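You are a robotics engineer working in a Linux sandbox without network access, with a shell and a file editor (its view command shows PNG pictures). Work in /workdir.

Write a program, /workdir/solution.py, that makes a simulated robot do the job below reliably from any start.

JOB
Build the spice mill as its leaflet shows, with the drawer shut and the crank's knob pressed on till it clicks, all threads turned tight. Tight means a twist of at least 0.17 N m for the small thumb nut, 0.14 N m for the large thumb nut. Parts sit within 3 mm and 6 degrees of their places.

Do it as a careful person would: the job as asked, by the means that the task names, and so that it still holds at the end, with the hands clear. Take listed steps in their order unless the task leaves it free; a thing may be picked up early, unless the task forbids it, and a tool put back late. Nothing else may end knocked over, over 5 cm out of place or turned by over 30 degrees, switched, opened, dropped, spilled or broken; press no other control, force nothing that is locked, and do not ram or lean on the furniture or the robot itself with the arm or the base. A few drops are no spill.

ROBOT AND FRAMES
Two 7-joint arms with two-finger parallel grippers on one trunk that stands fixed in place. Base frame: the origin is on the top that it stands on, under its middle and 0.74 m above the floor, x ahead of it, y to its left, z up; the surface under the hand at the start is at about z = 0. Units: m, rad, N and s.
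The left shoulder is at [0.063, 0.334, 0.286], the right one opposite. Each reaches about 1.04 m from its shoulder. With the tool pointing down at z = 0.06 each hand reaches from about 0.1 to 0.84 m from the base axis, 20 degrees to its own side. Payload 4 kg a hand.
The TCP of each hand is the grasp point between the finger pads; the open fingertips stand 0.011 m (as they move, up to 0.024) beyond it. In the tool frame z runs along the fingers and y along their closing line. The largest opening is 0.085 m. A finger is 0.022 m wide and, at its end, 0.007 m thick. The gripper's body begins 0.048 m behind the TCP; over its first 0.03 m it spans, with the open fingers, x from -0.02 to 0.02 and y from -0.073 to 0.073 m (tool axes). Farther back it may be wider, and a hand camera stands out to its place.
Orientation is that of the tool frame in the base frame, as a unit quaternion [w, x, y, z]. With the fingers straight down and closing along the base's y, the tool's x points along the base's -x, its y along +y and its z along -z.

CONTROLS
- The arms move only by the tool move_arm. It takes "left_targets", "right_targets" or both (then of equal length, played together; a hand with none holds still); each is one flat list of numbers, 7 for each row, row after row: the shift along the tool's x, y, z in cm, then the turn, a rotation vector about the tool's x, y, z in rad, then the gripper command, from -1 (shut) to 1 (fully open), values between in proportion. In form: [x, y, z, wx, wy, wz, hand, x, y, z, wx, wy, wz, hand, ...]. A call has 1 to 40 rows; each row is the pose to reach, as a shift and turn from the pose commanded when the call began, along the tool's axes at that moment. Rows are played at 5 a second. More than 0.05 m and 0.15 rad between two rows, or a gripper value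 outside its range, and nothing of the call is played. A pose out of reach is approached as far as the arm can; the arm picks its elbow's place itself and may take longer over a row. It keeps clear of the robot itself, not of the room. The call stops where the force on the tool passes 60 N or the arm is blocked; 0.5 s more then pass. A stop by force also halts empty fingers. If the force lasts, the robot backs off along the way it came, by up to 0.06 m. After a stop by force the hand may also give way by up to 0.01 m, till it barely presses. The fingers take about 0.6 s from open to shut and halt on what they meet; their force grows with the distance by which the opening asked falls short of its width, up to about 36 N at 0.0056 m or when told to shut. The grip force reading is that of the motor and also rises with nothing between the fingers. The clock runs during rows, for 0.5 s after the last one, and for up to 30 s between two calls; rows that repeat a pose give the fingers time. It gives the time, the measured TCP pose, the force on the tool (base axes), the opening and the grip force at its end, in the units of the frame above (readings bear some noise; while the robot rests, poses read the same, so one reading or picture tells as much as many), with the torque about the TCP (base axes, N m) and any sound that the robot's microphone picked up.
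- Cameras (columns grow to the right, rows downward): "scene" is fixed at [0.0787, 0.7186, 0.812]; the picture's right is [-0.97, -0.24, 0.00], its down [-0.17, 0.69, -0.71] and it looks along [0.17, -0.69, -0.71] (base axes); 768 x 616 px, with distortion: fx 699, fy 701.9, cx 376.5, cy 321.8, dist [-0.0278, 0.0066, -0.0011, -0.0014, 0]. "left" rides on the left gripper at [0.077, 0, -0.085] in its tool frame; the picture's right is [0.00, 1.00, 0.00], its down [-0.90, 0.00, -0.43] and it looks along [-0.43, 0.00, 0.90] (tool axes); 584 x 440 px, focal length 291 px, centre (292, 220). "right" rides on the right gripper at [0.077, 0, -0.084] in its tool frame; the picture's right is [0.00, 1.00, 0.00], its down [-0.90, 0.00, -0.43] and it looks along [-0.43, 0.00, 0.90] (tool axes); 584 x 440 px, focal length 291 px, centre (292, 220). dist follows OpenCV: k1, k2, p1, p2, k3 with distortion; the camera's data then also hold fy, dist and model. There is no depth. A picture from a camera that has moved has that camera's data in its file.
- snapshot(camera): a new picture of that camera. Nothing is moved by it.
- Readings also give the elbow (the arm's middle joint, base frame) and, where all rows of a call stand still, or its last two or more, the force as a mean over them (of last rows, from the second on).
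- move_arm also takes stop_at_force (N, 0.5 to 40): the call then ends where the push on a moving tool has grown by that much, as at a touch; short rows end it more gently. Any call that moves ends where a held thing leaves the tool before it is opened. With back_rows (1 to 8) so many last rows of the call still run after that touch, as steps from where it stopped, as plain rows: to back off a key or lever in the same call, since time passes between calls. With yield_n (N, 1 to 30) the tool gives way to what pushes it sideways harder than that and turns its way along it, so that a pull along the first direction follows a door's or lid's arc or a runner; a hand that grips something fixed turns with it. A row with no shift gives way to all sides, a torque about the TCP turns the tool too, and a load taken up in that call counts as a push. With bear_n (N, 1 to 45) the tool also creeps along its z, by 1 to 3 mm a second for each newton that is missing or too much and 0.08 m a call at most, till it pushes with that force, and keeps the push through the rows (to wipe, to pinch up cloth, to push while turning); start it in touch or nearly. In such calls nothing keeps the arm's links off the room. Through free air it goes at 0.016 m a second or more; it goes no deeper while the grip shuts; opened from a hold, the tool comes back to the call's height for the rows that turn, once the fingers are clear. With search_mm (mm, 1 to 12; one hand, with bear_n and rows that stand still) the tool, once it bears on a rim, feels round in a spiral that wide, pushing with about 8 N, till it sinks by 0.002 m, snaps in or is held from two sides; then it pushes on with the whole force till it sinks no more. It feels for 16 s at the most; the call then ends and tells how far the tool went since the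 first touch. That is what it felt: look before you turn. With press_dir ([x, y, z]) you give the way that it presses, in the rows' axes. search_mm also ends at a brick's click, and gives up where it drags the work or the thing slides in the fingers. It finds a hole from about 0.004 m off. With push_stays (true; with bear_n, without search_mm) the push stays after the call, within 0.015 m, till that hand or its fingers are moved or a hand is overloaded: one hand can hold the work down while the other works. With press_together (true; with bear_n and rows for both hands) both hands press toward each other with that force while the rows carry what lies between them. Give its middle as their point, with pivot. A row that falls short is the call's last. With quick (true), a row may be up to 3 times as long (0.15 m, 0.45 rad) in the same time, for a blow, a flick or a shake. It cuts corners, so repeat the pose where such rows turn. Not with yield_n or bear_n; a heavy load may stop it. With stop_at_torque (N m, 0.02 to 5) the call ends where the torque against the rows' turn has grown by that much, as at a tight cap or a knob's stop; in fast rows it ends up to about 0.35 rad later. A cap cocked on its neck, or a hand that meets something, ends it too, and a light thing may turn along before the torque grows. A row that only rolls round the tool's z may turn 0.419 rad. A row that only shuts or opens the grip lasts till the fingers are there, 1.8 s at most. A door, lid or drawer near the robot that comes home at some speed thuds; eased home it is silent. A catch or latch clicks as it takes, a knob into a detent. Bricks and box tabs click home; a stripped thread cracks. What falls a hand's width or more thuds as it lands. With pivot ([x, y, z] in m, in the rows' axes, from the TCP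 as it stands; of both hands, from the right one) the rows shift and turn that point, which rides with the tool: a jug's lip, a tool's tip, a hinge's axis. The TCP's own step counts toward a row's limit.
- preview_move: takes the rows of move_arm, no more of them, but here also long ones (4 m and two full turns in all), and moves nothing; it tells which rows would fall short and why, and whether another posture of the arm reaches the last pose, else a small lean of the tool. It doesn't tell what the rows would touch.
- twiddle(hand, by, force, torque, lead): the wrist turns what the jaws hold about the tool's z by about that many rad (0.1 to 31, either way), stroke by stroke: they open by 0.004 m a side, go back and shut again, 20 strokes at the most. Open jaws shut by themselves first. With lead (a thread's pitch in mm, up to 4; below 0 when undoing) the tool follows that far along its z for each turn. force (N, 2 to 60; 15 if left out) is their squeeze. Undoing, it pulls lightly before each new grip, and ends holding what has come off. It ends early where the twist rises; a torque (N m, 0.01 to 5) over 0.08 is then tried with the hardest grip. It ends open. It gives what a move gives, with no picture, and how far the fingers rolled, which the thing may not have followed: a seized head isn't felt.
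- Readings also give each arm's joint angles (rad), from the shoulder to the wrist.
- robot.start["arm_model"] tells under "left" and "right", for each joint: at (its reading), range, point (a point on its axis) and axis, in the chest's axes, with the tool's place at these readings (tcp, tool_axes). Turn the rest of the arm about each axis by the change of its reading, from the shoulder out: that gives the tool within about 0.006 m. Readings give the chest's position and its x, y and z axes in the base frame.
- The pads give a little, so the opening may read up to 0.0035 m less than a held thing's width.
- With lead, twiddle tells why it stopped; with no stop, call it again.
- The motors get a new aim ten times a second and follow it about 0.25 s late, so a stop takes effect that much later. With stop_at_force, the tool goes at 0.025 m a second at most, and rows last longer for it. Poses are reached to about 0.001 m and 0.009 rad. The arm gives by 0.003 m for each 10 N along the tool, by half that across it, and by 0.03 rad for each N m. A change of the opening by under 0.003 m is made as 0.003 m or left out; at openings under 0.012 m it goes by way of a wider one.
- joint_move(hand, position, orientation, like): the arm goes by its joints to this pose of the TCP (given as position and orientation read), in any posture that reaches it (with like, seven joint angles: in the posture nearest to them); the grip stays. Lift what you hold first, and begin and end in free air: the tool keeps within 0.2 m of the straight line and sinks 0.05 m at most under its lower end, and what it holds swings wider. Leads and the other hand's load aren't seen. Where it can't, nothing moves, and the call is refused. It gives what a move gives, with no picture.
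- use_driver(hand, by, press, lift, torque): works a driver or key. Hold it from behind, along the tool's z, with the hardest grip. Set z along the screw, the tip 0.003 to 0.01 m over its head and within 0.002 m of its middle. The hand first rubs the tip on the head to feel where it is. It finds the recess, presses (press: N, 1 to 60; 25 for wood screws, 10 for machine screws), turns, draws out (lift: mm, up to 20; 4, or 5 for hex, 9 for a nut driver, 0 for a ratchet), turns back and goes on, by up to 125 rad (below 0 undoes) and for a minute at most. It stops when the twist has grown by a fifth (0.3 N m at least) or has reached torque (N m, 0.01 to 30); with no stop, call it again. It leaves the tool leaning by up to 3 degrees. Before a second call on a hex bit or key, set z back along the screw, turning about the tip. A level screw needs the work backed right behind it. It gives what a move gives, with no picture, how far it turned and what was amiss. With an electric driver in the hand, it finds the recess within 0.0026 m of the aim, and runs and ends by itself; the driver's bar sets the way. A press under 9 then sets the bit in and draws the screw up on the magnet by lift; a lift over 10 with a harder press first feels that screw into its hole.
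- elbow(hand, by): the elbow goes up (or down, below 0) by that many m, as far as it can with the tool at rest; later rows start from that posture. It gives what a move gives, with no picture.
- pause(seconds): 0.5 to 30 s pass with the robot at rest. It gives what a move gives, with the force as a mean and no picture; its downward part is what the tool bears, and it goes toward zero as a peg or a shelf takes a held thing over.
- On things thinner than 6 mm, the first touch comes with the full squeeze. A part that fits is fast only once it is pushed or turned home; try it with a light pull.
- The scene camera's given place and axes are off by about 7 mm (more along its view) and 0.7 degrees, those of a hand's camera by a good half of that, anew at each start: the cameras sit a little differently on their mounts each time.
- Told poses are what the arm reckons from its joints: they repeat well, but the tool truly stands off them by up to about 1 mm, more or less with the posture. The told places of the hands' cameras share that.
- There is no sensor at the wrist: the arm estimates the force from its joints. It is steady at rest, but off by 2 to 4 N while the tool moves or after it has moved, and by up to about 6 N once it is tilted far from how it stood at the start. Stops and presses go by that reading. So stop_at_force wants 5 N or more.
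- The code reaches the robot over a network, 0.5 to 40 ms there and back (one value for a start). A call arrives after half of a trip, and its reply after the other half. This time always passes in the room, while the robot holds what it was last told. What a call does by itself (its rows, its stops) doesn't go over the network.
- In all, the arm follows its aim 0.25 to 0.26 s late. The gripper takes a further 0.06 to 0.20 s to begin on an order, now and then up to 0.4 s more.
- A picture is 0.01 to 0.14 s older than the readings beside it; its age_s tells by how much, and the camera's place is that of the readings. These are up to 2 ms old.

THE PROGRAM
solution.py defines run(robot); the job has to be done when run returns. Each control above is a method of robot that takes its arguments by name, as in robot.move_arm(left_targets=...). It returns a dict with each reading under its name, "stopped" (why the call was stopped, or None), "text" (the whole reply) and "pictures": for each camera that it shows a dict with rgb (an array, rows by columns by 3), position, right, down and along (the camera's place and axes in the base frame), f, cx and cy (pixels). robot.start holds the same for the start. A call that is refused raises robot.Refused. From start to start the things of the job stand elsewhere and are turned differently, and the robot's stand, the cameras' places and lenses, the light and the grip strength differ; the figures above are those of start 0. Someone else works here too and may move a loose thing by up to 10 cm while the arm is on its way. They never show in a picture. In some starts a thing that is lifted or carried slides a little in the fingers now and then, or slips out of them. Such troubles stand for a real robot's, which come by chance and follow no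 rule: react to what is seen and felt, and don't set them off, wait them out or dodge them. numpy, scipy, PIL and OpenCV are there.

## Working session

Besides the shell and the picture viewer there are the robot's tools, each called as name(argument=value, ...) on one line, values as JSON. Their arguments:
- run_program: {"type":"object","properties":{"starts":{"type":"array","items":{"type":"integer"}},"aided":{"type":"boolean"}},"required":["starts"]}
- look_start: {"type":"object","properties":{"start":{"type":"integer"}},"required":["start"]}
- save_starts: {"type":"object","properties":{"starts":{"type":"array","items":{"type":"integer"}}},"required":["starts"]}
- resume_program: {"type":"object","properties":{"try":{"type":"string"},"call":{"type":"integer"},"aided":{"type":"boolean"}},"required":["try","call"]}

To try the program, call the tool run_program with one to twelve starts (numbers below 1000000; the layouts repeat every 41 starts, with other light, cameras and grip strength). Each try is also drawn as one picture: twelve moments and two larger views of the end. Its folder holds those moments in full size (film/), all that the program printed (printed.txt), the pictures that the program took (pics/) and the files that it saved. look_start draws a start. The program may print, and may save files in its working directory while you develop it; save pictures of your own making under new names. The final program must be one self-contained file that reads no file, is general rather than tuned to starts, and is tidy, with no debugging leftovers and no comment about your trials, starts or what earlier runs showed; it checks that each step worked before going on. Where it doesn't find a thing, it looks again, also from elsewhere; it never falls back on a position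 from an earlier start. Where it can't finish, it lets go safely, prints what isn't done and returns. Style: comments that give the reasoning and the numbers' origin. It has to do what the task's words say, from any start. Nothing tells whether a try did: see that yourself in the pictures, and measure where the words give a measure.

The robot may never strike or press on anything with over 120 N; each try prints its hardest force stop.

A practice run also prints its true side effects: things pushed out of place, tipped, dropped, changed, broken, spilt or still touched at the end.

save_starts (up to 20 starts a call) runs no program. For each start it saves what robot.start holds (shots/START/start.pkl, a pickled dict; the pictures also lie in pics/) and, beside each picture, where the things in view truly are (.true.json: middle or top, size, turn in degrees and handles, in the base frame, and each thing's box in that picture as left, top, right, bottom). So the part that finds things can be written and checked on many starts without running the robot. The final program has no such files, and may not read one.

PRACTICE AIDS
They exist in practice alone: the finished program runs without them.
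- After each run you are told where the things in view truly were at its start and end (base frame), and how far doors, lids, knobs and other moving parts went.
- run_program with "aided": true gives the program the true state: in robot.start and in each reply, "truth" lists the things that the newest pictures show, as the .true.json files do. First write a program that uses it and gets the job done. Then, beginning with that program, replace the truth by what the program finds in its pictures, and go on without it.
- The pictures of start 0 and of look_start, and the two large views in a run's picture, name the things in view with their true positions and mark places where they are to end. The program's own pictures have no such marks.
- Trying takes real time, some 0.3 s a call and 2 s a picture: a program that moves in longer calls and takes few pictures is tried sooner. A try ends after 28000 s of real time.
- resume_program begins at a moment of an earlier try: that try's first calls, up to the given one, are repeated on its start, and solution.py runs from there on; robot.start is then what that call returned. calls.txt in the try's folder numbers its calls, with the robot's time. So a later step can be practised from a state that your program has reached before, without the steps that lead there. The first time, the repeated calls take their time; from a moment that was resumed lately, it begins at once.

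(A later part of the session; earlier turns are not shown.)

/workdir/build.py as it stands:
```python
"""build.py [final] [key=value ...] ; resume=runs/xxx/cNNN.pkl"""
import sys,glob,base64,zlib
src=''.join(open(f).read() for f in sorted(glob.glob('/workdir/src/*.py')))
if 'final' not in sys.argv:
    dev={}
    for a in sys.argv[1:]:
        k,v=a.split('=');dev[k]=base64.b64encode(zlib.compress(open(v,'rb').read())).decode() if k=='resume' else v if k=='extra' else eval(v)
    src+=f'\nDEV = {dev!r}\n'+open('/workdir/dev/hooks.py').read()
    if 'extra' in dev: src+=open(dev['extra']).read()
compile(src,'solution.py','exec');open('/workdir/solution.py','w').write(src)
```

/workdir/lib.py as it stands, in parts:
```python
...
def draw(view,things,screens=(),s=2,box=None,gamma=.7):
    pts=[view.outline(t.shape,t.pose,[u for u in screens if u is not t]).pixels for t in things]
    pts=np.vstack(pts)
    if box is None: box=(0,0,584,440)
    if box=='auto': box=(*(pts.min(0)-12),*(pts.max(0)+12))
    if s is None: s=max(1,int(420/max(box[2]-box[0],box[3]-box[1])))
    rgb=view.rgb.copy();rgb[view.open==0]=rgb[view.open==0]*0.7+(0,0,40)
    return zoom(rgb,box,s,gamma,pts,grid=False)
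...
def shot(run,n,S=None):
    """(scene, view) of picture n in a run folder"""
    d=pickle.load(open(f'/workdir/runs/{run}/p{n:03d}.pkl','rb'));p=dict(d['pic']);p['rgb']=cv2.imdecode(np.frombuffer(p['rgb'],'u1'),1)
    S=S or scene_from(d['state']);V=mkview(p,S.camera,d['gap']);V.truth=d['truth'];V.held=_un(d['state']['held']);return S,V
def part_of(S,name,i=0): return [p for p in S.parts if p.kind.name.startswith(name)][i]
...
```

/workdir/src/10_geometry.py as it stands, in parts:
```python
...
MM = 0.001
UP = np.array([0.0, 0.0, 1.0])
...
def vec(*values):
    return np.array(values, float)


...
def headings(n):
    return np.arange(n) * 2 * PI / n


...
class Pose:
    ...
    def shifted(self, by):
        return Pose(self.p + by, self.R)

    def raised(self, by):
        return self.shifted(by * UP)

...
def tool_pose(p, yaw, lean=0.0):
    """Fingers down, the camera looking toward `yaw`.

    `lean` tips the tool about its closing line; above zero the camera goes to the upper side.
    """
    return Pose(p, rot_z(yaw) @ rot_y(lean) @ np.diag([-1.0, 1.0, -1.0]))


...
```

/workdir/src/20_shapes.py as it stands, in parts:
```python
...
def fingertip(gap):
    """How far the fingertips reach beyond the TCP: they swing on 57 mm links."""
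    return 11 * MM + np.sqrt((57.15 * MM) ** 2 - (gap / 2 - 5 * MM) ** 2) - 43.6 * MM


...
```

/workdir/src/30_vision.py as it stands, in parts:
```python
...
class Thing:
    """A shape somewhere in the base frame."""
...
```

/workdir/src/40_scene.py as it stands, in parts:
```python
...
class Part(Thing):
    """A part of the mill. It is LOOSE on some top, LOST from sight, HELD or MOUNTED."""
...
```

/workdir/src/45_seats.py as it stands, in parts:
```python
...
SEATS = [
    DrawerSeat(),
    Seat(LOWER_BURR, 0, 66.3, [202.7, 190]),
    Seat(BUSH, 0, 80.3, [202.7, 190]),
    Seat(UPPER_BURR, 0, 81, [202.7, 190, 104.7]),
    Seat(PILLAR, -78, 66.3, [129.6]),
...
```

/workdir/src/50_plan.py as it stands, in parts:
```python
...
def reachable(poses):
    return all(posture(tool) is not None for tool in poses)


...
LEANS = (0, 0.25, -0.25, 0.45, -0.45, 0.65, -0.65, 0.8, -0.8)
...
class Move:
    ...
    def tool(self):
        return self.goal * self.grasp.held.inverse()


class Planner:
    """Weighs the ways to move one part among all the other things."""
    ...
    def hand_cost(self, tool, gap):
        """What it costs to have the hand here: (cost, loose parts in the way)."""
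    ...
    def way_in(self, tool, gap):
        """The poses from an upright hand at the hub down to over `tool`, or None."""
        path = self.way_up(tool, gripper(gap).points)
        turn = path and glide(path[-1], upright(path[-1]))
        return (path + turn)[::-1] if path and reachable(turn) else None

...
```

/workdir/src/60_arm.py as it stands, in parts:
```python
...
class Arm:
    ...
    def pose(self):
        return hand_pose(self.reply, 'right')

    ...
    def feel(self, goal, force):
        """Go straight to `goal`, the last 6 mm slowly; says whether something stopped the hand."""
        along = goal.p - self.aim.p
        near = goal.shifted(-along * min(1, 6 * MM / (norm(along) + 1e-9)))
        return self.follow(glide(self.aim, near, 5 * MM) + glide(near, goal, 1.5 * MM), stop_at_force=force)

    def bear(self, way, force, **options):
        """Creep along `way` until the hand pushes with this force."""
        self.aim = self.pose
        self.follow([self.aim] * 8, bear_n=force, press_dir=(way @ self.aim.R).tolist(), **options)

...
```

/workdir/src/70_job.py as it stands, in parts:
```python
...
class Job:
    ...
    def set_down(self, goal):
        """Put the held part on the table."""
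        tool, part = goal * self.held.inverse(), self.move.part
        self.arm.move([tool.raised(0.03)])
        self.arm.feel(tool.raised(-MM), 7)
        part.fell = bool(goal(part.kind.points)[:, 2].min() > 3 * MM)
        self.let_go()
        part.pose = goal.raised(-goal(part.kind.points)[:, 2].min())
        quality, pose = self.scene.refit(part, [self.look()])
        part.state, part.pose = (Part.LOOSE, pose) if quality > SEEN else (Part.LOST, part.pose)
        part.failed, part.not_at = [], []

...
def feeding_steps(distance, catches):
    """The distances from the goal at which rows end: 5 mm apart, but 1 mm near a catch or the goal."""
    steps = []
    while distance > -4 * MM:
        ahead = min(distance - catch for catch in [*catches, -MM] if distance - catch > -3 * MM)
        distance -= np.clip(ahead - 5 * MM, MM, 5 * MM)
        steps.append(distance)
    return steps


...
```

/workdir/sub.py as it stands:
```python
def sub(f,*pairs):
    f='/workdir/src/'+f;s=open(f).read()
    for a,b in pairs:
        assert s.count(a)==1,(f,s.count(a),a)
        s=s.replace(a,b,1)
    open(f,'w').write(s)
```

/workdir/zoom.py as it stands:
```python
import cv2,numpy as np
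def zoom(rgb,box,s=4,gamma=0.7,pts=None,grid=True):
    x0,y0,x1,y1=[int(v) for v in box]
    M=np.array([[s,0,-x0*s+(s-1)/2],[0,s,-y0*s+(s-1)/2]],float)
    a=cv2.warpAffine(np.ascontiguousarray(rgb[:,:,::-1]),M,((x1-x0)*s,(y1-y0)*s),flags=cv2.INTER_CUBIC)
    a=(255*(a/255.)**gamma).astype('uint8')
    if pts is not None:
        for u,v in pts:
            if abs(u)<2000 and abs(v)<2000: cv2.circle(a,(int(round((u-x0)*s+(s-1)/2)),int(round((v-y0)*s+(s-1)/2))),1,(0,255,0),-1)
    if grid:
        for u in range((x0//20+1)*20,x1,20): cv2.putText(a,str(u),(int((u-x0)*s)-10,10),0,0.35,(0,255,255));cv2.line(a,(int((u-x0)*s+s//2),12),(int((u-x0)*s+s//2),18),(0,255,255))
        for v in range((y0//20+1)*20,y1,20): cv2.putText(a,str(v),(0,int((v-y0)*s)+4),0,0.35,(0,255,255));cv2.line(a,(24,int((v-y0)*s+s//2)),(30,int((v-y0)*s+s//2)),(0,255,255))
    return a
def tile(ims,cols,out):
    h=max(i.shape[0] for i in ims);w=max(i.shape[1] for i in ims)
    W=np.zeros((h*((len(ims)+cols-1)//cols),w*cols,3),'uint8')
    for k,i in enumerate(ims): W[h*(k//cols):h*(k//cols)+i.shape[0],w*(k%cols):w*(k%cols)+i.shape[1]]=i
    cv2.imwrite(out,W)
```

run_program(starts=[5,0,7])

```text
start 5: the program ran to its end; ended at 141 s after 51 calls; force stops 0; side effects: mill drawer is still touched; picture: runs/016_start5/film.png
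truly, at the start (base frame, m): mill drawer middle [0.104, 0.221, 0.019], turned 11.0 degrees; lower burr middle [0.157, -0.187, 0.007], turned -15.0 degrees; copper bush middle [0.428, -0.167, 0.005], turned -66.0 degrees; upper burr middle [0.529, -0.318, 0.051], turned -50.0 degrees; green burr ring middle [0.224, -0.037, 0.018], turned -109.0 degrees; hopper middle [0.35, 0.178, 0.023], turned -90.0 degrees; pillar middle [0.264, -0.187, 0.018], turned 74.0 degrees; red fibre washer middle [0.201, 0.182, 0.004], turned -22.0 degrees; pillar middle [0.444, 0.03, 0.018], turned 40.0 degrees; red fibre washer middle [0.258, 0.096, 0.004], turned 93.0 degrees; hopper lid middle [0.179, 0.091, 0.011], turned -92.0 degrees; crank middle [0.393, -0.296, 0.014], turned -110.0 degrees; steel collar middle [0.161, -0.299, 0.004], turned -44.0 degrees; small thumb nut middle [0.45, 0.292, 0.007], turned -95.0 degrees; small thumb nut middle [0.444, 0.121, 0.007], turned -51.0 degrees; large thumb nut middle [0.509, -0.398, 0.007], turned -99.0 degrees
truly, at the end (base frame, m): mill drawer middle [0.242, -0.057, 0.075], turned -90.0 degrees; lower burr middle [0.157, -0.187, 0.007], turned -15.0 degrees; copper bush middle [0.428, -0.167, 0.005], turned -66.0 degrees; upper burr middle [0.529, -0.318, 0.051], turned -50.0 degrees; hopper middle [0.35, 0.178, 0.023], turned -90.0 degrees; pillar middle [0.264, -0.187, 0.018], turned 74.0 degrees; red fibre washer middle [0.201, 0.182, 0.004], turned -22.0 degrees; pillar middle [0.444, 0.03, 0.018], turned 40.0 degrees; red fibre washer middle [0.258, 0.096, 0.004], turned 93.0 degrees; hopper lid middle [0.179, 0.091, 0.011], turned -92.0 degrees; crank middle [0.393, -0.296, 0.014], turned -110.0 degrees; steel collar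 middle [0.161, -0.299, 0.004], turned -44.0 degrees; small thumb nut middle [0.45, 0.292, 0.007], turned -95.0 degrees; small thumb nut middle [0.444, 0.121, 0.007], turned -51.0 degrees; large thumb nut middle [0.509, -0.398, 0.007], turned -99.0 degrees; crank knob middle [0.298, -0.248, 0.013], turned -155.0 degrees
CRASH , **k); t = _tm.process_time() - t
                                ~^^^^^^^^^^^^^^^
  File "solution.py", line 1650, in take_aim
    pose = fits[qualities[1] > qualities[0] + 0.05]
           ~~~~^^^^^^^^^^^^^^^^^^^^^^^^^^^^^^^^^^^^
TypeError: list indices must be integers or slices, not numpy.bool

t 141 mishaps 0 hunts 0 aside 1

start 0: the program ran to its end; ended at 183 s after 76 calls; force stops 0; side effects: mill drawer is still touched; picture: runs/016_start0/film.png
truly, at the start (base frame, m): mill drawer middle [0.228, 0.168, 0.019], turned 116.0 degrees; lower burr middle [0.155, -0.204, 0.007], turned 97.0 degrees; copper bush middle [0.431, -0.26, 0.005], turned 90.0 degrees; upper burr middle [0.244, -0.009, 0.051], turned 142.0 degrees; green burr ring middle [0.46, -0.33, 0.018], turned -109.0 degrees; hopper middle [0.378, 0.215, 0.023], turned -83.0 degrees; pillar middle [0.426, -0.012, 0.018], turned 20.0 degrees; red fibre washer middle [0.235, 0.082, 0.004], turned -166.0 degrees; pillar middle [0.247, -0.095, 0.018], turned -42.0 degrees; red fibre washer middle [0.478, 0.079, 0.004], turned -12.0 degrees; hopper lid middle [0.448, -0.121, 0.011], turned -146.0 degrees; crank middle [0.366, -0.284, 0.014], turned 71.0 degrees; steel collar middle [0.249, -0.28, 0.004], turned -37.0 degrees; small thumb nut middle [0.182, 0.076, 0.007], turned 83.0 degrees; small thumb nut middle [0.248, 0.344, 0.007], turned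 76.0 degrees; large thumb nut middle [0.251, -0.157, 0.007], turned -129.0 degrees
truly, at the end (base frame, m): mill drawer middle [0.24, -0.058, 0.076], turned -90.0 degrees; lower burr middle [0.155, -0.204, 0.007], turned 97.0 degrees; copper bush middle [0.431, -0.26, 0.005], turned 90.0 degrees; upper burr middle [0.325, 0.102, 0.051], turned 141.0 degrees; green burr ring middle [0.46, -0.33, 0.018], turned -109.0 degrees; hopper middle [0.378, 0.215, 0.023], turned -83.0 degrees; pillar middle [0.426, -0.012, 0.018], turned 20.0 degrees; red fibre washer middle [0.235, 0.082, 0.004], turned -166.0 degrees; pillar middle [0.485, 0.001, 0.018], turned -42.0 degrees; red fibre washer middle [0.478, 0.079, 0.004], turned -12.0 degrees; hopper lid middle [0.448, -0.121, 0.011], turned -146.0 degrees; crank middle [0.366, -0.284, 0.014], turned 71.0 degrees; steel collar middle [0.249, -0.28, 0.004], turned -37.0 degrees; small thumb nut middle [0.182, 0.076, 0.007], turned 83.0 degrees; small thumb nut middle [0.248, 0.344, 0.007], turned 76.0 degrees; large thumb nut middle [0.251, -0.157, 0.007], turned -129.0 degrees
CRASH , **k); t = _tm.process_time() - t
                                ~^^^^^^^^^^^^^^^
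  File "solution.py", line 1650, in take_aim
    pose = fits[qualities[1] > qualities[0] + 0.05]
           ~~~~^^^^^^^^^^^^^^^^^^^^^^^^^^^^^^^^^^^^
TypeError: list indices must be integers or slices, not numpy.bool

t 183 mishaps 0 hunts 1 aside 2

start 7: the program ran to its end; ended at 127 s after 35 calls; force stops 0; side effects: mill drawer is still touched; picture: runs/016_start7/film.png
truly, at the start (base frame, m): mill drawer middle [0.207, -0.055, 0.019], turned 27.0 degrees; lower burr middle [0.28, -0.412, 0.007], turned 33.0 degrees; copper bush middle [0.39, -0.478, 0.005], turned 113.0 degrees; upper burr middle [0.621, -0.579, 0.051], turned 160.0 degrees; green burr ring middle [0.126, -0.555, 0.018], turned -47.0 degrees; hopper middle [0.463, -0.055, 0.023], turned -113.0 degrees; pillar middle [0.499, -0.505, 0.018], turned -79.0 degrees; red fibre washer middle [0.526, -0.247, 0.004], turned -78.0 degrees; pillar middle [0.088, -0.409, 0.018], turned 102.0 degrees; red fibre washer middle [0.09, -0.198, 0.004], turned 145.0 degrees; hopper lid middle [0.274, -0.208, 0.011], turned -110.0 degrees; crank middle [0.182, -0.384, 0.014], turned -110.0 degrees; steel collar middle [0.259, -0.314, 0.004], turned 82.0 degrees; small thumb nut middle [0.492, -0.3, 0.007], turned -179.0 degrees; small thumb nut middle [0.182, -0.234, 0.007], turned 15.0 degrees; large thumb nut middle [0.4, -0.594, 0.007], turned 88.0 degrees
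truly, at the end (base frame, m): mill drawer middle [0.29, -0.306, 0.072], turned -90.0 degrees; lower burr middle [0.28, -0.412, 0.007], turned 33.0 degrees; upper burr middle [0.621, -0.579, 0.051], turned 160.0 degrees; green burr ring middle [0.126, -0.555, 0.018], turned -47.0 degrees; hopper middle [0.463, -0.055, 0.023], turned -113.0 degrees; pillar middle [0.499, -0.505, 0.018], turned -79.0 degrees; red fibre washer middle [0.526, -0.247, 0.004], turned -78.0 degrees; red fibre washer middle [0.09, -0.198, 0.004], turned 145.0 degrees; hopper lid middle [0.274, -0.208, 0.011], turned -110.0 degrees; crank middle [0.182, -0.384, 0.014], turned -110.0 degrees; steel collar middle [0.259, -0.314, 0.004], turned 82.0 degrees; small thumb nut middle [0.492, -0.3, 0.007], turned -179.0 degrees; small thumb nut middle [0.182, -0.234, 0.007], turned 15.0 degrees; spice mill leaflet middle [0.656, -0.279, 0.133], turned -90.0 degrees; hob knob middle [0.25, 0.113, 0.009], turned -90.0 degrees
CRASH , **k); t = _tm.process_time() - t
                                ~^^^^^^^^^^^^^^^
  File "solution.py", line 1650, in take_aim
    pose = fits[qualities[1] > qualities[0] + 0.05]
           ~~~~^^^^^^^^^^^^^^^^^^^^^^^^^^^^^^^^^^^^
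TypeError: list indices must be integers or slices, not numpy.bool

t 127 mishaps 0 hunts 0 aside 0
```

```bash
cd /workdir && python - <<'EOF'
from sub import sub
sub('70_job.py',("pose = fits[qualities[1] > qualities[0] + 0.05]","pose = fits[1] if qualities[1] > qualities[0] + 0.05 else fits[0]"))
EOF
cat > L <<'EOF'
#!/bin/bash
# L run [from-pattern] : brief log (no calls)
grep -v '^  [0-9]* t\|PIC$' /workdir/runs/$1/log.txt | sed -n "/${2:-====}/,\$p" | cut -c1-${3:-170}
grep -h 'TOUCH\|stopped\|REFUSED' /dev/null
EOF
chmod +x L; ./L 016_start0 | head -24;  ./L 016_start7 calibrate | head -30; python build.py no_twiddle=1
```

```text
==== 0 place drawer call 24 t 49
MOVE upper burr ASIDE cost 0.00 hold 14.0 from [242.5, -9.4, 111.0] yaw -0.678 lean 0.000 to [323.8, 102.7, 111.0] yaw -0.678 lean 0.000 
refit upper burr q 0.55 moved [-0.5, 0.8, 0.0] 0.038 
let_go [-20.6, 159.9, 3.8] yaw 0.886 up [0.003, 0.003, 1.0]
refit upper burr q 0.62 moved [-0.8, -0.6, 0.0] 0.037 
MOVE pillar ASIDE cost 0.25 hold 18.0 from [248.5, -96.1, 43.4] yaw -0.262 lean 0.250 to [486.4, 2.0, 43.4] yaw -0.262 lean 0.250 
refit pillar q 0.71 moved [-0.6, 0.6, 0.0] 0.008 
let_go [139.3, 59.5, 0.0] yaw 0.144 up [0.003, 0.004, 1.0]
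refit pillar q 0.61 moved [-1.1, -0.7, 0.0] 0.004 
MOVE drawer seat cost 0.78 hold 55.4 from [246.6, 176.6, 37.8] yaw -2.683 lean 0.000 to [217.8, -57.6, 53.8] yaw 0.002 lean 0.000 
refit drawer q 0.00 moved None None 
HUNT drawer [226.8, 166.9, 0.0] yaw -2.683 up [0.0, 0.0, 1.0]
search drawer floor 0.000 q 0.74 [268.4, 249.6, 0.0] yaw -2.708 up [0.0, 0.0, 1.0] 
MOVE drawer seat cost 0.78 hold 55.4 from [288.4, 258.8, 37.8] yaw -2.708 lean 0.000 to [217.8, -57.6, 53.8] yaw 0.002 lean 0.000 
refit drawer q 0.74 moved [0.4, 0.1, 0.0] 0.003 
Traceback (most recent call last):
  File "solution.py", line 1978, in run
    _run(robot)
    ~~~~^^^^^^^
  File "solution.py", line 1867, in run
    job.build()
    ~~~~~~~~~^^
  File "solution.py", line 1473, in build
    self.persist(self.place, seat)
calibrate True [394.8, -307.2, 0.0] yaw -0.001 up [0.0, 0.0, 1.0] fix [-1.2, -0.1, 1.8, -1.9, 4.6, 3.4] 
find_room True [559.4, -279.7, 0.0] yaw -0.002 up [0.0, 0.0, 1.0] -0.6881239688771862 (4.8s)
search hopper floor 0.000 q 0.82 [462.3, -56.4, 0.0] yaw 1.163 up [0.0, 0.0, 1.0] (14.8s)
search drawer floor 0.000 q 0.68 [207.3, -55.0, 0.0] yaw 2.036 up [0.0, 0.0, 1.0] (16.6s)
search lid floor 0.000 q 0.67 [273.6, -208.1, 0.0] yaw 0.043 up [0.0, 0.0, 1.0] 
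search burr ring floor 0.000 q 0.83 [125.9, -554.6, 0.0] yaw -0.062 up [0.0, 0.0, 1.0] 
search crank floor 0.000 q 0.68 [196.2, -345.1, 0.0] yaw -1.923 up [0.0, 0.0, 1.0] (15.2s)
search upper burr floor 0.000 q 0.57 [619.6, -578.4, 0.0] yaw 1.127 up [0.0, 0.0, 1.0] (5.1s)
search lower burr floor 0.000 q 0.63 [280.0, -412.0, 0.0] yaw -0.006 up [0.0, 0.0, 1.0] 
search large thumb nut floor 0.000 q 0.77 [399.3, -593.6, 0.0] yaw 0.094 up [0.0, 0.0, 1.0] 
search knob floor 0.000 q 0.80 [323.0, -511.1, 12.8] yaw -0.256 up [0.967, -0.254, 0.0] 
search washer floor 0.000 q 0.86 [91.0, -197.8, 0.0] yaw 0.041 up [0.0, 0.0, 1.0] 
search washer floor 0.000 q 0.83 [525.4, -247.5, 0.0] yaw -0.017 up [0.0, 0.0, 1.0] 
search small thumb nut floor 0.000 q 0.77 [491.7, -300.8, 0.0] yaw 0.050 up [0.0, 0.0, 1.0] 
search small thumb nut floor 0.000 q 0.77 [182.1, -234.7, 0.0] yaw -0.004 up [0.0, 0.0, 1.0] 
search copper bush floor 0.000 q 0.71 [389.8, -478.5, 0.0] yaw -0.001 up [0.0, 0.0, 1.0] 
search pillar floor 0.000 q 0.60 [88.8, -408.6, 0.0] yaw 0.007 up [0.0, 0.0, 1.0] 
search pillar floor 0.000 q 0.56 [498.5, -504.6, 0.0] yaw 0.020 up [0.0, 0.0, 1.0] 
search collar floor 0.000 q 0.58 [259.2, -314.1, 0.0] yaw -0.003 up [0.0, 0.0, 1.0] 
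==== 0 place drawer call 24 t 76
MOVE drawer seat cost 2.52 hold 6.0 from [228.4, -74.7, 56.2] yaw -2.677 lean -0.650 to [263.8, -317.1, 72.2] yaw 1.570 lean -0.650 
refit drawer q 0.54 moved [0.0, 0.4, 0.0] 0.007 
Traceback (most recent call last):
  File "solution.py", line 1978, in run
    _run(robot)
    ~~~~^^^^^^^
  File "solution.py", line 1867, in run
    job.build()
    ~~~~~~~~~^^
  File "solution.py", line 1473, in build
```

```bash
cd /workdir && sed -n '/MOVE upper burr/,/MOVE pillar/p' runs/016_start0/log.txt | cut -c1-220
```

```text
MOVE upper burr ASIDE cost 0.00 hold 14.0 from [242.5, -9.4, 111.0] yaw -0.678 lean 0.000 to [323.8, 102.7, 111.0] yaw -0.678 lean 0.000 
  26 t90.1 joint_move {'hand': 'right', 'like': [0.97, 0.22, 0.0, 1.67, -0.0, 1.26, 1.49]} [279.8, -9.5, 290.2] yaw -0.683 lean 0.001 F[-1.2, 0.7, -0.3] g85.1 q[1.0, 0.2, -0.0, 1.7, 0.0, 1.3, 1.5]  
  27 t92.0 move_arm  [242.6, -9.8, 170.9] yaw -0.674 lean -0.001 n7 err [0.1, -0.4, -0.1] 0.005 F[0.5, 0.0, 0.7] g25.7 q[1.0, 0.3, -0.1, 2.0, 0.0, 0.9, 1.4]  
  28 PIC
refit upper burr q 0.55 moved [-0.5, 0.8, 0.0] 0.038 
  29 t93.0 move_arm  [242.2, -8.5, 170.9] yaw -0.643 lean -0.003 n2 err [0.2, 0.1, -0.1] 0.004 F[0.4, -0.7, 0.0] g25.7 q[1.0, 0.3, -0.1, 2.0, 0.0, 0.9, 1.4]  
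  30 t96.5 move_arm {'stop_at_force': 10} [242.0, -8.4, 111.1] yaw -0.643 lean -0.001 n15 err [0.0, 0.2, 0.1] 0.005 F[0.7, 0.7, 2.7] g25.7 q[1.0, 0.4, -0.0, 2.0, 0.0, 0.7, 1.4]  
  31 t97.7 move_arm  [241.9, -8.2, 111.0] yaw -0.637 lean 0.003 n1 err [-0.1, 0.4, -0.0] 0.005 F[0.1, 1.5, 1.2] g13.9 q[1.0, 0.4, -0.0, 2.0, 0.0, 0.7, 1.4]  
  32 t98.6 move_arm  [241.7, -8.7, 130.7] yaw -0.637 lean 0.003 n2 err [-0.3, -0.1, -0.3] 0.005 F[-0.7, -1.4, -4.6] g13.9 q[1.0, 0.4, -0.1, 2.0, 0.0, 0.7, 1.4]  
  33 t101.7 move_arm  [324.3, 102.6, 311.3] yaw -0.679 lean -0.004 n13 err [0.5, -0.1, 0.3] 0.004 F[-0.1, 0.7, -1.5] g13.9 q[1.0, 0.5, -0.0, 1.2, 0.0, 1.4, 1.4]  
  34 t103.4 move_arm  [322.6, 103.0, 140.7] yaw -0.679 lean 0.003 n6 err [-0.9, 0.3, -0.3] 0.006 F[-1.7, 0.7, -0.4] g13.9 q[1.0, 0.6, -0.0, 1.5, 0.0, 1.0, 1.4]  
  35 t106.1 move_arm {'stop_at_force': 7} [323.0, 102.9, 114.8] yaw -0.679 lean 0.003 n9 err [-0.5, 0.2, 4.8] 0.006 F[-0.5, 0.8, -1.5] g13.9 q[1.0, 0.7, -0.0, 1.6, 0.0, 0.9, 1.4]  TOUCH stopped in row 9 (
let_go [-20.6, 159.9, 3.8] yaw 0.886 up [0.003, 0.003, 1.0]
  36 t107.1 move_arm  [323.0, 103.0, 115.0] yaw -0.679 lean 0.003 n1 err [-0.5, 0.3, 0.2] 0.006 F[-0.8, 0.9, 0.5] g25.7 q[1.0, 0.7, -0.0, 1.6, 0.0, 0.9, 1.4]  
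  37 t108.0 move_arm  [323.2, 103.7, 135.2] yaw -0.679 lean 0.004 n2 err [-0.3, 1.0, 0.4] 0.005 F[1.2, -1.3, -1.2] g25.7 q[1.0, 0.6, -0.0, 1.5, 0.0, 1.0, 1.4]  
  38 t108.9 move_arm  [323.8, 101.7, 163.9] yaw -0.671 lean 0.004 n2 err [0.3, -1.0, -0.9] 0.004 F[0.0, -1.6, 1.8] g25.7 q[1.0, 0.6, -0.0, 1.5, 0.0, 1.0, 1.4]  
  39 PIC
refit upper burr q 0.62 moved [-0.8, -0.6, 0.0] 0.037 
  40 t110.9 move_arm  [322.9, 101.8, 290.6] yaw -0.671 lean 0.004 n7 err [-0.9, 0.1, 0.6] 0.004 F[0.6, 0.4, -0.9] g25.7 q[1.0, 0.5, -0.0, 1.3, 0.0, 1.4, 1.4]  
MOVE pillar ASIDE cost 0.25 hold 18.0 from [248.5, -96.1, 43.4] yaw -0.262 lean 0.250 to [486.4, 2.0, 43.4] yaw -0.262 lean 0.250 
```

```bash
cd /workdir && python - <<'EOF'
from sub import sub
sub('70_job.py',("""        self.arm.feel(tool.raised(-MM), 7)
""","""        if self.arm.feel(tool, 8):
            self.arm.bear(-UP, 5)       # after a touch the hand backs off by some millimetres
"""),("""    while distance > -4 * MM:
        ahead = min(distance - catch for catch in [*catches, -MM] if distance - catch > -3 * MM)
        distance -= np.clip(ahead - 5 * MM, MM, 5 * MM)
        steps.append(distance)
    return steps
""","""    while distance > 0:
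        ahead = min(distance - catch for catch in [*catches, 0] if distance - catch > -3 * MM)
        distance -= np.clip(ahead - 5 * MM, MM, 5 * MM)
        steps.append(distance)
    return steps + [-MM]
"""))
EOF
python build.py no_twiddle=1
```

```text
(no output)
```

run_program(starts=[5,7])

```text
start 5: the program ran to its end; ended at 183 s after 84 calls; force stops 0; side effects: none; picture: runs/017_start5/film.png
truly, at the start (base frame, m): mill drawer middle [0.104, 0.221, 0.019], turned 11.0 degrees; lower burr middle [0.157, -0.187, 0.007], turned -15.0 degrees; copper bush middle [0.428, -0.167, 0.005], turned -66.0 degrees; upper burr middle [0.529, -0.318, 0.051], turned -50.0 degrees; green burr ring middle [0.224, -0.037, 0.018], turned -109.0 degrees; hopper middle [0.35, 0.178, 0.023], turned -90.0 degrees; pillar middle [0.264, -0.187, 0.018], turned 74.0 degrees; red fibre washer middle [0.201, 0.182, 0.004], turned -22.0 degrees; pillar middle [0.444, 0.03, 0.018], turned 40.0 degrees; red fibre washer middle [0.258, 0.096, 0.004], turned 93.0 degrees; hopper lid middle [0.179, 0.091, 0.011], turned -92.0 degrees; crank middle [0.393, -0.296, 0.014], turned -110.0 degrees; steel collar middle [0.161, -0.299, 0.004], turned -44.0 degrees; small thumb nut middle [0.45, 0.292, 0.007], turned -95.0 degrees; small thumb nut middle [0.444, 0.121, 0.007], turned -51.0 degrees; large thumb nut middle [0.509, -0.398, 0.007], turned -99.0 degrees
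truly, at the end (base frame, m): mill drawer middle [0.311, -0.058, 0.031], turned -90.0 degrees; lower burr middle [0.157, -0.187, 0.007], turned -15.0 degrees; copper bush middle [0.428, -0.167, 0.005], turned -66.0 degrees; upper burr middle [0.529, -0.318, 0.051], turned -50.0 degrees; green burr ring middle [0.485, -0.236, 0.018], turned -139.0 degrees; hopper middle [0.35, 0.178, 0.023], turned -90.0 degrees; pillar middle [0.264, -0.187, 0.018], turned 74.0 degrees; red fibre washer middle [0.201, 0.182, 0.004], turned -22.0 degrees; pillar middle [0.444, 0.03, 0.018], turned 40.0 degrees; red fibre washer middle [0.258, 0.096, 0.004], turned 93.0 degrees; hopper lid middle [0.179, 0.091, 0.011], turned -92.0 degrees; crank middle [0.393, -0.296, 0.014], turned -110.0 degrees; steel collar middle [0.161, -0.299, 0.004], turned -44.0 degrees; small thumb nut middle [0.45, 0.292, 0.007], turned -95.0 degrees; small thumb nut middle [0.444, 0.121, 0.007], turned -51.0 degrees; large thumb nut middle [0.509, -0.398, 0.007], turned -99.0 degrees
Stopped: the drawer did not go on: move_arm was refused: row 6 steps farther than a row can; nothing moved
Not done: drawer, lower burr, copper bush, upper burr, pillar, pillar, burr ring, hopper, washer, washer, small thumb nut, small thumb nut, lid, crank, collar, large thumb nut, knob
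t 183 mishaps 12 hunts 0 aside 1

start 7: the program ran to its end; ended at 189 s after 48 calls; force stops 0; side effects: none; picture: runs/017_start7/film.png
truly, at the start (base frame, m): mill drawer middle [0.207, -0.055, 0.019], turned 27.0 degrees; lower burr middle [0.28, -0.412, 0.007], turned 33.0 degrees; copper bush middle [0.39, -0.478, 0.005], turned 113.0 degrees; upper burr middle [0.621, -0.579, 0.051], turned 160.0 degrees; green burr ring middle [0.126, -0.555, 0.018], turned -47.0 degrees; hopper middle [0.463, -0.055, 0.023], turned -113.0 degrees; pillar middle [0.499, -0.505, 0.018], turned -79.0 degrees; red fibre washer middle [0.526, -0.247, 0.004], turned -78.0 degrees; pillar middle [0.088, -0.409, 0.018], turned 102.0 degrees; red fibre washer middle [0.09, -0.198, 0.004], turned 145.0 degrees; hopper lid middle [0.274, -0.208, 0.011], turned -110.0 degrees; crank middle [0.182, -0.384, 0.014], turned -110.0 degrees; steel collar middle [0.259, -0.314, 0.004], turned 82.0 degrees; small thumb nut middle [0.492, -0.3, 0.007], turned -179.0 degrees; small thumb nut middle [0.182, -0.234, 0.007], turned 15.0 degrees; large thumb nut middle [0.4, -0.594, 0.007], turned 88.0 degrees
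truly, at the end (base frame, m): mill drawer middle [0.36, -0.308, 0.031], turned -89.0 degrees; lower burr middle [0.28, -0.412, 0.007], turned 33.0 degrees; copper bush middle [0.39, -0.478, 0.005], turned 113.0 degrees; upper burr middle [0.621, -0.579, 0.051], turned 160.0 degrees; hopper middle [0.463, -0.055, 0.023], turned -113.0 degrees; pillar middle [0.499, -0.505, 0.018], turned -79.0 degrees; red fibre washer middle [0.526, -0.247, 0.004], turned -78.0 degrees; pillar middle [0.088, -0.409, 0.018], turned 102.0 degrees; red fibre washer middle [0.09, -0.198, 0.004], turned 145.0 degrees; hopper lid middle [0.274, -0.208, 0.011], turned -110.0 degrees; crank middle [0.182, -0.384, 0.014], turned -110.0 degrees; steel collar middle [0.259, -0.314, 0.004], turned 82.0 degrees; small thumb nut middle [0.492, -0.3, 0.007], turned -179.0 degrees; small thumb nut middle [0.182, -0.234, 0.007], turned 15.0 degrees; large thumb nut middle [0.4, -0.594, 0.007], turned 88.0 degrees; crank knob middle [0.34, -0.516, 0.013], turned 165.0 degrees
Stopped: there is no way to push the drawer home
Not done: drawer, lower burr, copper bush, upper burr, pillar, pillar, burr ring, hopper, washer, washer, small thumb nut, small thumb nut, lid, crank, collar, large thumb nut, knob
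t 189 mishaps 0 hunts 0 aside 0
```

```bash
cd /workdir && sed -n '/MOVE drawer/,$p' runs/017_start5/log.txt | cut -c1-200 | head -34; echo; sed -n '/MOVE drawer/,$p' runs/017_start7/log.txt | cut -c1-260
```

```text
MOVE drawer seat cost 1.57 hold 55.4 from [109.9, 197.5, 40.0] yaw 1.766 lean -0.250 to [217.5, -57.0, 56.0] yaw -0.000 lean -0.250 
  41 t117.9 joint_move {'hand': 'right', 'like': [1.17, 0.63, 0.0, 1.03, -0.0, 1.49, -2.54]} [280.0, 184.9, 289.6] yaw 1.765 lean 0.002 F[0.9, -2.4, 2.8] g70.3 q[1.2, 0.6, 0.0, 1.0, -0.0, 1.5, -2.5]  
  42 t121.0 move_arm  [109.7, 197.5, 100.2] yaw 1.767 lean -0.249 n13 err [-0.2, 0.0, 0.2] 0.003 F[-1.6, -1.6, 2.2] g67.2 q[1.4, 0.6, -0.1, 1.8, -0.1, 0.5, -2.7]  
  43 PIC
refit drawer q 0.72 moved [-1.0, 0.2, 0.0] 0.001 
  44 t122.0 move_arm  [108.8, 197.4, 100.7] yaw 1.767 lean -0.249 n2 err [-0.1, -0.2, 0.7] 0.003 F[-1.0, -1.6, 2.0] g67.2 q[1.4, 0.6, -0.1, 1.8, -0.1, 0.5, -2.7]  
  45 t125.5 move_arm {'stop_at_force': 10} [108.9, 197.6, 40.5] yaw 1.767 lean -0.249 n15 err [0.0, -0.0, 0.5] 0.003 F[-1.3, -1.6, 2.5] g67.2 q[1.4, 0.7, -0.1, 1.8, -0.1, 0.4, -2.7]  
  46 t126.9 move_arm  [109.0, 197.5, 40.5] yaw 1.767 lean -0.248 n1 err [0.1, -0.1, 0.5] 0.005 F[-1.0, -1.9, 3.2] g55.6 q[1.4, 0.7, -0.1, 1.8, -0.1, 0.4, -2.7]  
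  47 t127.8 move_arm  [108.4, 197.4, 60.7] yaw 1.767 lean -0.248 n2 err [-0.5, -0.2, 0.7] 0.005 F[0.1, -0.1, 1.4] g55.6 q[1.4, 0.7, -0.1, 1.8, -0.1, 0.4, -2.7]  
  48 t134.1 move_arm  [279.5, 52.3, 290.3] yaw -2.064 lean -0.244 n29 err [-0.5, -1.3, 0.3] 0.008 F[1.4, -0.1, 2.0] g55.6 q[0.8, 0.6, -0.5, 1.2, 0.2, 1.6, -0.2]  
  49 t138.4 move_arm  [216.7, -58.3, 254.8] yaw -0.003 lean -0.253 n19 err [-0.8, -1.3, -1.2] 0.006 F[-0.3, 1.3, 0.8] g55.6 q[0.3, 0.1, -1.0, 2.0, 0.4, 1.0, 1.6]  
  50 t139.9 move_arm  [217.2, -56.4, 96.8] yaw 0.002 lean -0.251 n5 err [-0.1, 0.8, 0.3] 0.003 F[-1.5, 0.4, 1.0] g55.6 q[0.7, 0.5, -0.8, 2.3, 1.0, 0.7, 0.9]  
  51 PIC
take_aim shift [-0.2, -0.1, -1.0] slid [0.8, -0.3, -1.9] turn [-0.004, 0.003, -0.005] 
  52 t142.7 move_arm {'stop_at_force': 10} [217.1, -56.4, 56.9] yaw 0.008 lean -0.253 n11 err [0.8, 0.7, 0.1] 0.003 F[-0.7, 0.2, 1.5] g55.6 q[0.8, 0.6, -0.6, 2.4, 1.2, 0.6, 0.7]  
  53 t146.8 move_arm {'stop_at_force': 7} [233.3, -56.4, 57.0] yaw 0.012 lean -0.249 n30 err [-40.0, 0.8, 0.2] 0.009 F[-1.6, -0.6, 2.4] g55.6 q[0.8, 0.6, -0.6, 2.3, 1.2, 0.6, 0.7]  TOUCH stopped in ro
  54 t154.2 move_arm {'bear_n': 9, 'press_dir': [-0.97, -0.01, 0.25], 'search_mm': 2} [287.8, -57.7, 55.6] yaw -0.000 lean -0.220 n8 err [54.5, -1.3, -1.4] 0.031 F[-2.1, -0.8, 1.2] g55.6 q[0.6, 0.6, -
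  55 t155.7 move_arm {'stop_at_force': 6} [287.7, -57.7, 54.2] yaw -0.002 lean -0.224 n4 err [-0.1, 0.0, 3.1] 0.004 F[-2.3, -0.9, 2.3] g55.6 q[0.6, 0.6, -0.6, 2.3, 1.2, 0.6, 1.0]  TOUCH stopped in row
let_go [-34.0, -1.0, 11.7] yaw -0.007 up [0.028, 0.004, 1.0]
  56 t156.8 move_arm  [287.7, -57.7, 54.2] yaw -0.002 lean -0.224 n1 err [-0.1, 0.0, 0.0] 0.004 F[-2.3, -0.9, 2.5] g67.5 q[0.6, 0.6, -0.6, 2.3, 1.2, 0.6, 1.0]  
  57 t157.8 move_arm  [286.3, -57.8, 73.9] yaw 0.000 lean -0.222 n2 err [-1.5, -0.1, -0.3] 0.003 F[-4.9, -0.6, 2.6] g67.5 q[0.5, 0.6, -0.7, 2.2, 1.1, 0.6, 1.1]  
  58 t158.7 move_arm  [289.3, -58.3, 104.5] yaw -0.002 lean -0.224 n2 err [1.5, -0.6, 0.3] 0.004 F[-1.4, 0.3, 2.1] g67.5 q[0.5, 0.5, -0.8, 2.2, 1.0, 0.7, 1.2]  
  59 PIC
along_seat drawer q 0.75 off [-23.8, -0.7, -1.5] yaw 0.000 
==== 0 secure drawer call 59 t 159
  60 t161.1 move_arm  [289.5, -57.5, 290.1] yaw 0.002 lean 0.002 n9 err [0.2, 0.8, 0.1] 0.006 F[-0.4, -1.3, 1.0] g67.5 q[0.0, 0.3, -1.1, 1.7, 0.3, 1.3, 2.0]  
  61 t171.8 joint_move {'hand': 'right', 'like': [0.9, 0.13, 0.0, 1.77, -0.0, 1.24, -1.42]} [279.7, -53.9, 290.0] yaw 2.620 lean -0.001 F[-1.9, -2.1, 3.1] g67.5 q[0.8, 0.1, -0.1, 1.8, 0.0, 1.2, -1.4] 
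   REFUSED move_arm {}
MISHAP Mishap: move_arm was refused: row 6 steps farther than a row can; nothing moved
  62 t172.8 joint_move {'hand': 'right', 'like': [0.9, 0.13, 0.0, 1.77, -0.0, 1.24, -1.42]} [279.7, -53.9, 290.0] yaw 2.620 lean -0.001 F[-2.0, -2.1, 3.0] g67.5 q[0.8, 0.1, -0.1, 1.8, 0.0, 1.2, -1.4] 
   REFUSED move_arm {}
MISHAP Mishap: move_arm was refused: row 6 steps farther than a row can; nothing moved
  63 t173.8 joint_move {'hand': 'right', 'like': [0.9, 0.13, 0.0, 1.77, -0.0, 1.24, -1.42]} [279.7, -53.9, 290.0] yaw 2.620 lean -0.001 F[-1.9, -2.1, 3.0] g67.5 q[0.8, 0.1, -0.1, 1.8, 0.0, 1.2, -1.4] 
   REFUSED move_arm {}

MOVE drawer seat cost 2.52 hold 6.0 from [228.5, -74.6, 56.2] yaw -2.674 lean -0.650 to [263.9, -317.0, 72.2] yaw 1.569 lean -0.650 
  26 t110.2 joint_move {'hand': 'right', 'like': [0.86, 0.1, 0.0, 1.81, -0.0, 1.23, -0.39]} [279.9, -75.1, 289.9] yaw -2.673 lean 0.001 F[1.7, 1.4, -1.1] g85.2 q[0.8, 0.1, -0.1, 1.8, 0.0, 1.2, -0.4]  
  27 t113.4 move_arm  [228.5, -75.2, 116.4] yaw -2.673 lean -0.650 n13 err [-0.0, -0.6, 0.2] 0.006 F[0.0, -2.5, -1.8] g14.0 q[0.8, 0.7, -0.0, 1.7, -0.2, 1.3, -0.2]  
  28 PIC
refit drawer q 0.54 moved [-0.0, 0.5, 0.0] 0.006 
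  29 t114.5 move_arm  [228.6, -73.9, 116.2] yaw -2.667 lean -0.651 n2 err [-0.0, 0.1, 0.0] 0.003 F[-1.5, -2.1, -2.6] g14.0 q[0.8, 0.7, -0.0, 1.7, -0.2, 1.3, -0.2]  
  30 t118.0 move_arm {'stop_at_force': 10} [229.0, -73.3, 55.8] yaw -2.667 lean -0.651 n15 err [0.4, 0.7, -0.4] 0.002 F[-0.8, -2.7, -0.6] g14.0 q[0.8, 0.8, -0.0, 1.7, -0.2, 1.2, -0.2]  
  31 t119.2 move_arm  [229.0, -73.3, 55.8] yaw -2.667 lean -0.649 n1 err [0.4, 0.7, -0.4] 0.002 F[-0.9, -2.5, -0.5] g6.0 q[0.8, 0.8, -0.0, 1.7, -0.2, 1.2, -0.2]  
  32 t120.1 move_arm  [228.6, -73.6, 75.8] yaw -2.667 lean -0.649 n2 err [-0.0, 0.4, -0.4] 0.002 F[-1.3, -3.4, -4.1] g6.0 q[0.8, 0.8, -0.0, 1.7, -0.2, 1.2, -0.2]  
  33 t125.7 move_arm  [263.6, -316.7, 272.1] yaw 1.572 lean -0.648 n25 err [-0.3, 0.3, -0.1] 0.004 F[-0.7, 0.0, 1.1] g6.0 q[-0.1, 0.0, 0.6, 2.2, -0.5, 1.4, -0.6]  
  34 t127.2 move_arm  [263.3, -317.6, 111.7] yaw 1.565 lean -0.651 n5 err [-0.4, 0.1, -0.1] 0.005 F[0.7, -1.0, 0.8] g6.0 q[-0.2, 0.5, 0.6, 2.4, -0.8, 1.0, 0.0]  
  35 PIC
take_aim shift [0.3, -0.0, -1.0] slid [0.0, 0.9, -4.3] turn [-0.01, 0.001, -0.004] 
  36 t130.1 move_arm {'stop_at_force': 10} [263.8, -317.9, 75.0] yaw 1.567 lean -0.664 n11 err [-0.3, 0.8, -0.3] 0.008 F[-0.5, -0.7, 1.9] g6.0 q[-0.3, 0.7, 0.6, 2.4, -0.9, 1.0, 0.2]  
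  37 t134.2 move_arm {'stop_at_force': 7} [280.5, -318.5, 75.0] yaw 1.572 lean -0.665 n30 err [-40.6, 0.3, -0.3] 0.011 F[-2.2, 0.3, 0.1] g6.0 q[-0.3, 0.7, 0.5, 2.4, -0.9, 1.0, 0.1]  TOUCH stopped in row 18 
  38 t151.3 move_arm {'bear_n': 9, 'press_dir': [-0.0, -1.0, -0.01], 'search_mm': 2} [284.6, -320.7, 78.5] yaw 1.589 lean -0.616 n8 err [4.1, -2.2, 3.5] 0.053 F[-5.9, 0.9, -0.4] g6.4 q[-0.2, 0.6, 0.6, 2.4, -0.9, 1.0, 0.0]   || right joints allow a turn about t
  39 t152.6 move_arm {'stop_at_force': 7} [283.5, -322.9, 77.4] yaw 1.578 lean -0.670 n14 err [-37.6, 0.1, -0.1] 0.011 F[-5.7, -0.1, 1.7] g6.4 q[-0.3, 0.7, 0.5, 2.4, -0.9, 1.0, 0.1]  TOUCH stopped in row 4 (
  40 t169.5 move_arm {'bear_n': 9, 'press_dir': [0.01, -1.0, -0.01], 'search_mm': 2} [286.3, -324.3, 81.3] yaw 1.593 lean -0.590 n8 err [2.8, -1.4, 3.9] 0.083 F[-6.2, 2.2, -0.9] g6.4 q[-0.2, 0.6, 0.5, 2.4, -0.9, 1.0, -0.0]   || right joints allow a turn about 
  41 t170.7 move_arm {'stop_at_force': 7} [286.4, -327.9, 79.9] yaw 1.571 lean -0.670 n13 err [-34.7, 0.2, -0.2] 0.011 F[-1.2, 2.3, -0.4] g6.4 q[-0.3, 0.7, 0.5, 2.4, -0.9, 1.0, 0.1]  TOUCH stopped in row 3 (
  42 t180.4 move_arm {'bear_n': 9, 'press_dir': [0.0, -1.0, 0.0], 'search_mm': 2} [336.8, -320.4, 79.6] yaw 1.552 lean -0.672 n8 err [50.4, 7.5, -0.3] 0.132 F[-3.4, 0.0, 1.1] g6.0 q[-0.2, 0.7, 0.5, 2.2, -0.9, 1.1, -0.2]  stopped in row 8 (right hand): it sank 
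  43 t181.9 move_arm {'stop_at_force': 6} [335.3, -320.7, 77.7] yaw 1.554 lean -0.670 n4 err [-1.5, -0.3, 2.6] 0.005 F[-5.3, 1.0, 0.9] g6.0 q[-0.2, 0.7, 0.5, 2.3, -1.0, 1.1, -0.1]  TOUCH stopped in row 4 (
let_go [-32.6, -1.8, 17.4] yaw -0.019 up [0.005, -0.01, 1.0]
  44 t183.8 move_arm  [334.1, -321.1, 78.0] yaw 1.552 lean -0.670 n1 err [-2.7, -0.7, 0.3] 0.006 F[-5.0, -0.9, 2.9] g14.0 q[-0.2, 0.7, 0.5, 2.3, -1.0, 1.1, -0.1]  
  45 t184.8 move_arm  [336.8, -320.8, 98.1] yaw 1.551 lean -0.669 n2 err [0.0, -0.4, 0.4] 0.005 F[-1.2, 0.7, -0.4] g14.0 q[-0.2, 0.6, 0.5, 2.3, -0.9, 1.1, -0.1]  
  46 t185.7 move_arm  [336.9, -320.8, 127.5] yaw 1.552 lean -0.675 n2 err [0.1, -0.4, -0.2] 0.004 F[-0.9, -0.6, -0.5] g14.0 q[-0.2, 0.5, 0.5, 2.2, -0.8, 1.1, -0.2]  
  47 PIC
along_seat drawer q 0.57 off [-24.4, -0.5, -1.1] yaw 0.014 
==== 0 secure drawer call 47 t 186
  48 t189.1 move_arm  [336.9, -319.9, 289.8] yaw 1.551 lean -0.004 n13 err [0.0, 0.9, -0.2] 0.005 F[-0.2, -1.5, 0.0] g14.0 q[0.3, -0.1, 0.2, 2.0, 0.0, 1.2, -1.6]  
END 189.1
```

```bash
cd /workdir && cat > t28.py <<'EOF'
exec(open('lib.py').read())
ims=[]
for run,n,name in (('017_start5',51,'drawer'),('017_start7',35,'drawer')):
    S,V=shot(run,n);p=part_of(S,name);T=Thing(p.kind,V.tool*V.held)
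    ims.append(draw(V,[T,S.mill],[T,S.mill],s=2,box=(120,60,470,400)))
    ims.append(zoom(V.rgb,(120,60,470,400),2,.6,grid=False))
tile(ims,2,'v/a.png')
S,V=shot('017_start7',47);part=part_of(S,'drawer');seat=SEATS[0];part.pose=seat.pose(S);part.state=Part.MOUNTED
home,way=seat.pose(S),seat.way(S);shut=home(vec(-46-13,0,16)*MM);tips=[shut-way*(seat.slack+.008),shut];P=Planner(S,part)
for yaw,lean in itertools.product(headings(8),LEANS):
    tool=tool_pose((0,0,0),yaw,lean);tools=[tool.shifted(tip-fingertip(0)*tool.R[:,2]) for tip in tips]
    if reachable(tools): print(round(yaw,2),lean,[P.hand_cost(t,0)[0] for t in tools],bool(P.way_in(tools[0],0)))
EOF
export OMP_NUM_THREADS=1 OPENBLAS_NUM_THREADS=1; python t28.py
```

```text
0.79 0.25 [np.float64(0.7266070122446241), np.float64(inf)] True
1.57 -0.65 [np.float64(0.32499999999999996), np.float64(inf)] True
1.57 -0.8 [np.float64(0.4), np.float64(inf)] True
2.36 -0.25 [np.float64(0.21522444657935225), np.float64(inf)] True
2.36 -0.45 [np.float64(0.225), np.float64(inf)] True
2.36 -0.65 [np.float64(inf), np.float64(inf)] True
2.36 -0.8 [np.float64(inf), np.float64(inf)] True
3.14 -0.25 [np.float64(inf), np.float64(inf)] True
3.14 -0.45 [np.float64(inf), np.float64(inf)] True
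3.14 -0.65 [np.float64(inf), np.float64(inf)] True
3.14 -0.8 [np.float64(inf), np.float64(inf)] True
3.93 -0.25 [np.float64(0.14977562627199215), np.float64(inf)] True
3.93 -0.45 [np.float64(0.225), np.float64(inf)] True
3.93 -0.65 [np.float64(inf), np.float64(inf)] True
3.93 -0.8 [np.float64(inf), np.float64(inf)] True
4.71 -0.45 [np.float64(0.225), np.float64(inf)] True
4.71 -0.65 [np.float64(0.32499999999999996), np.float64(inf)] True
4.71 -0.8 [np.float64(0.4), np.float64(inf)] True
5.5 0.25 [np.float64(0.6548098858524023), np.float64(inf)] True
```

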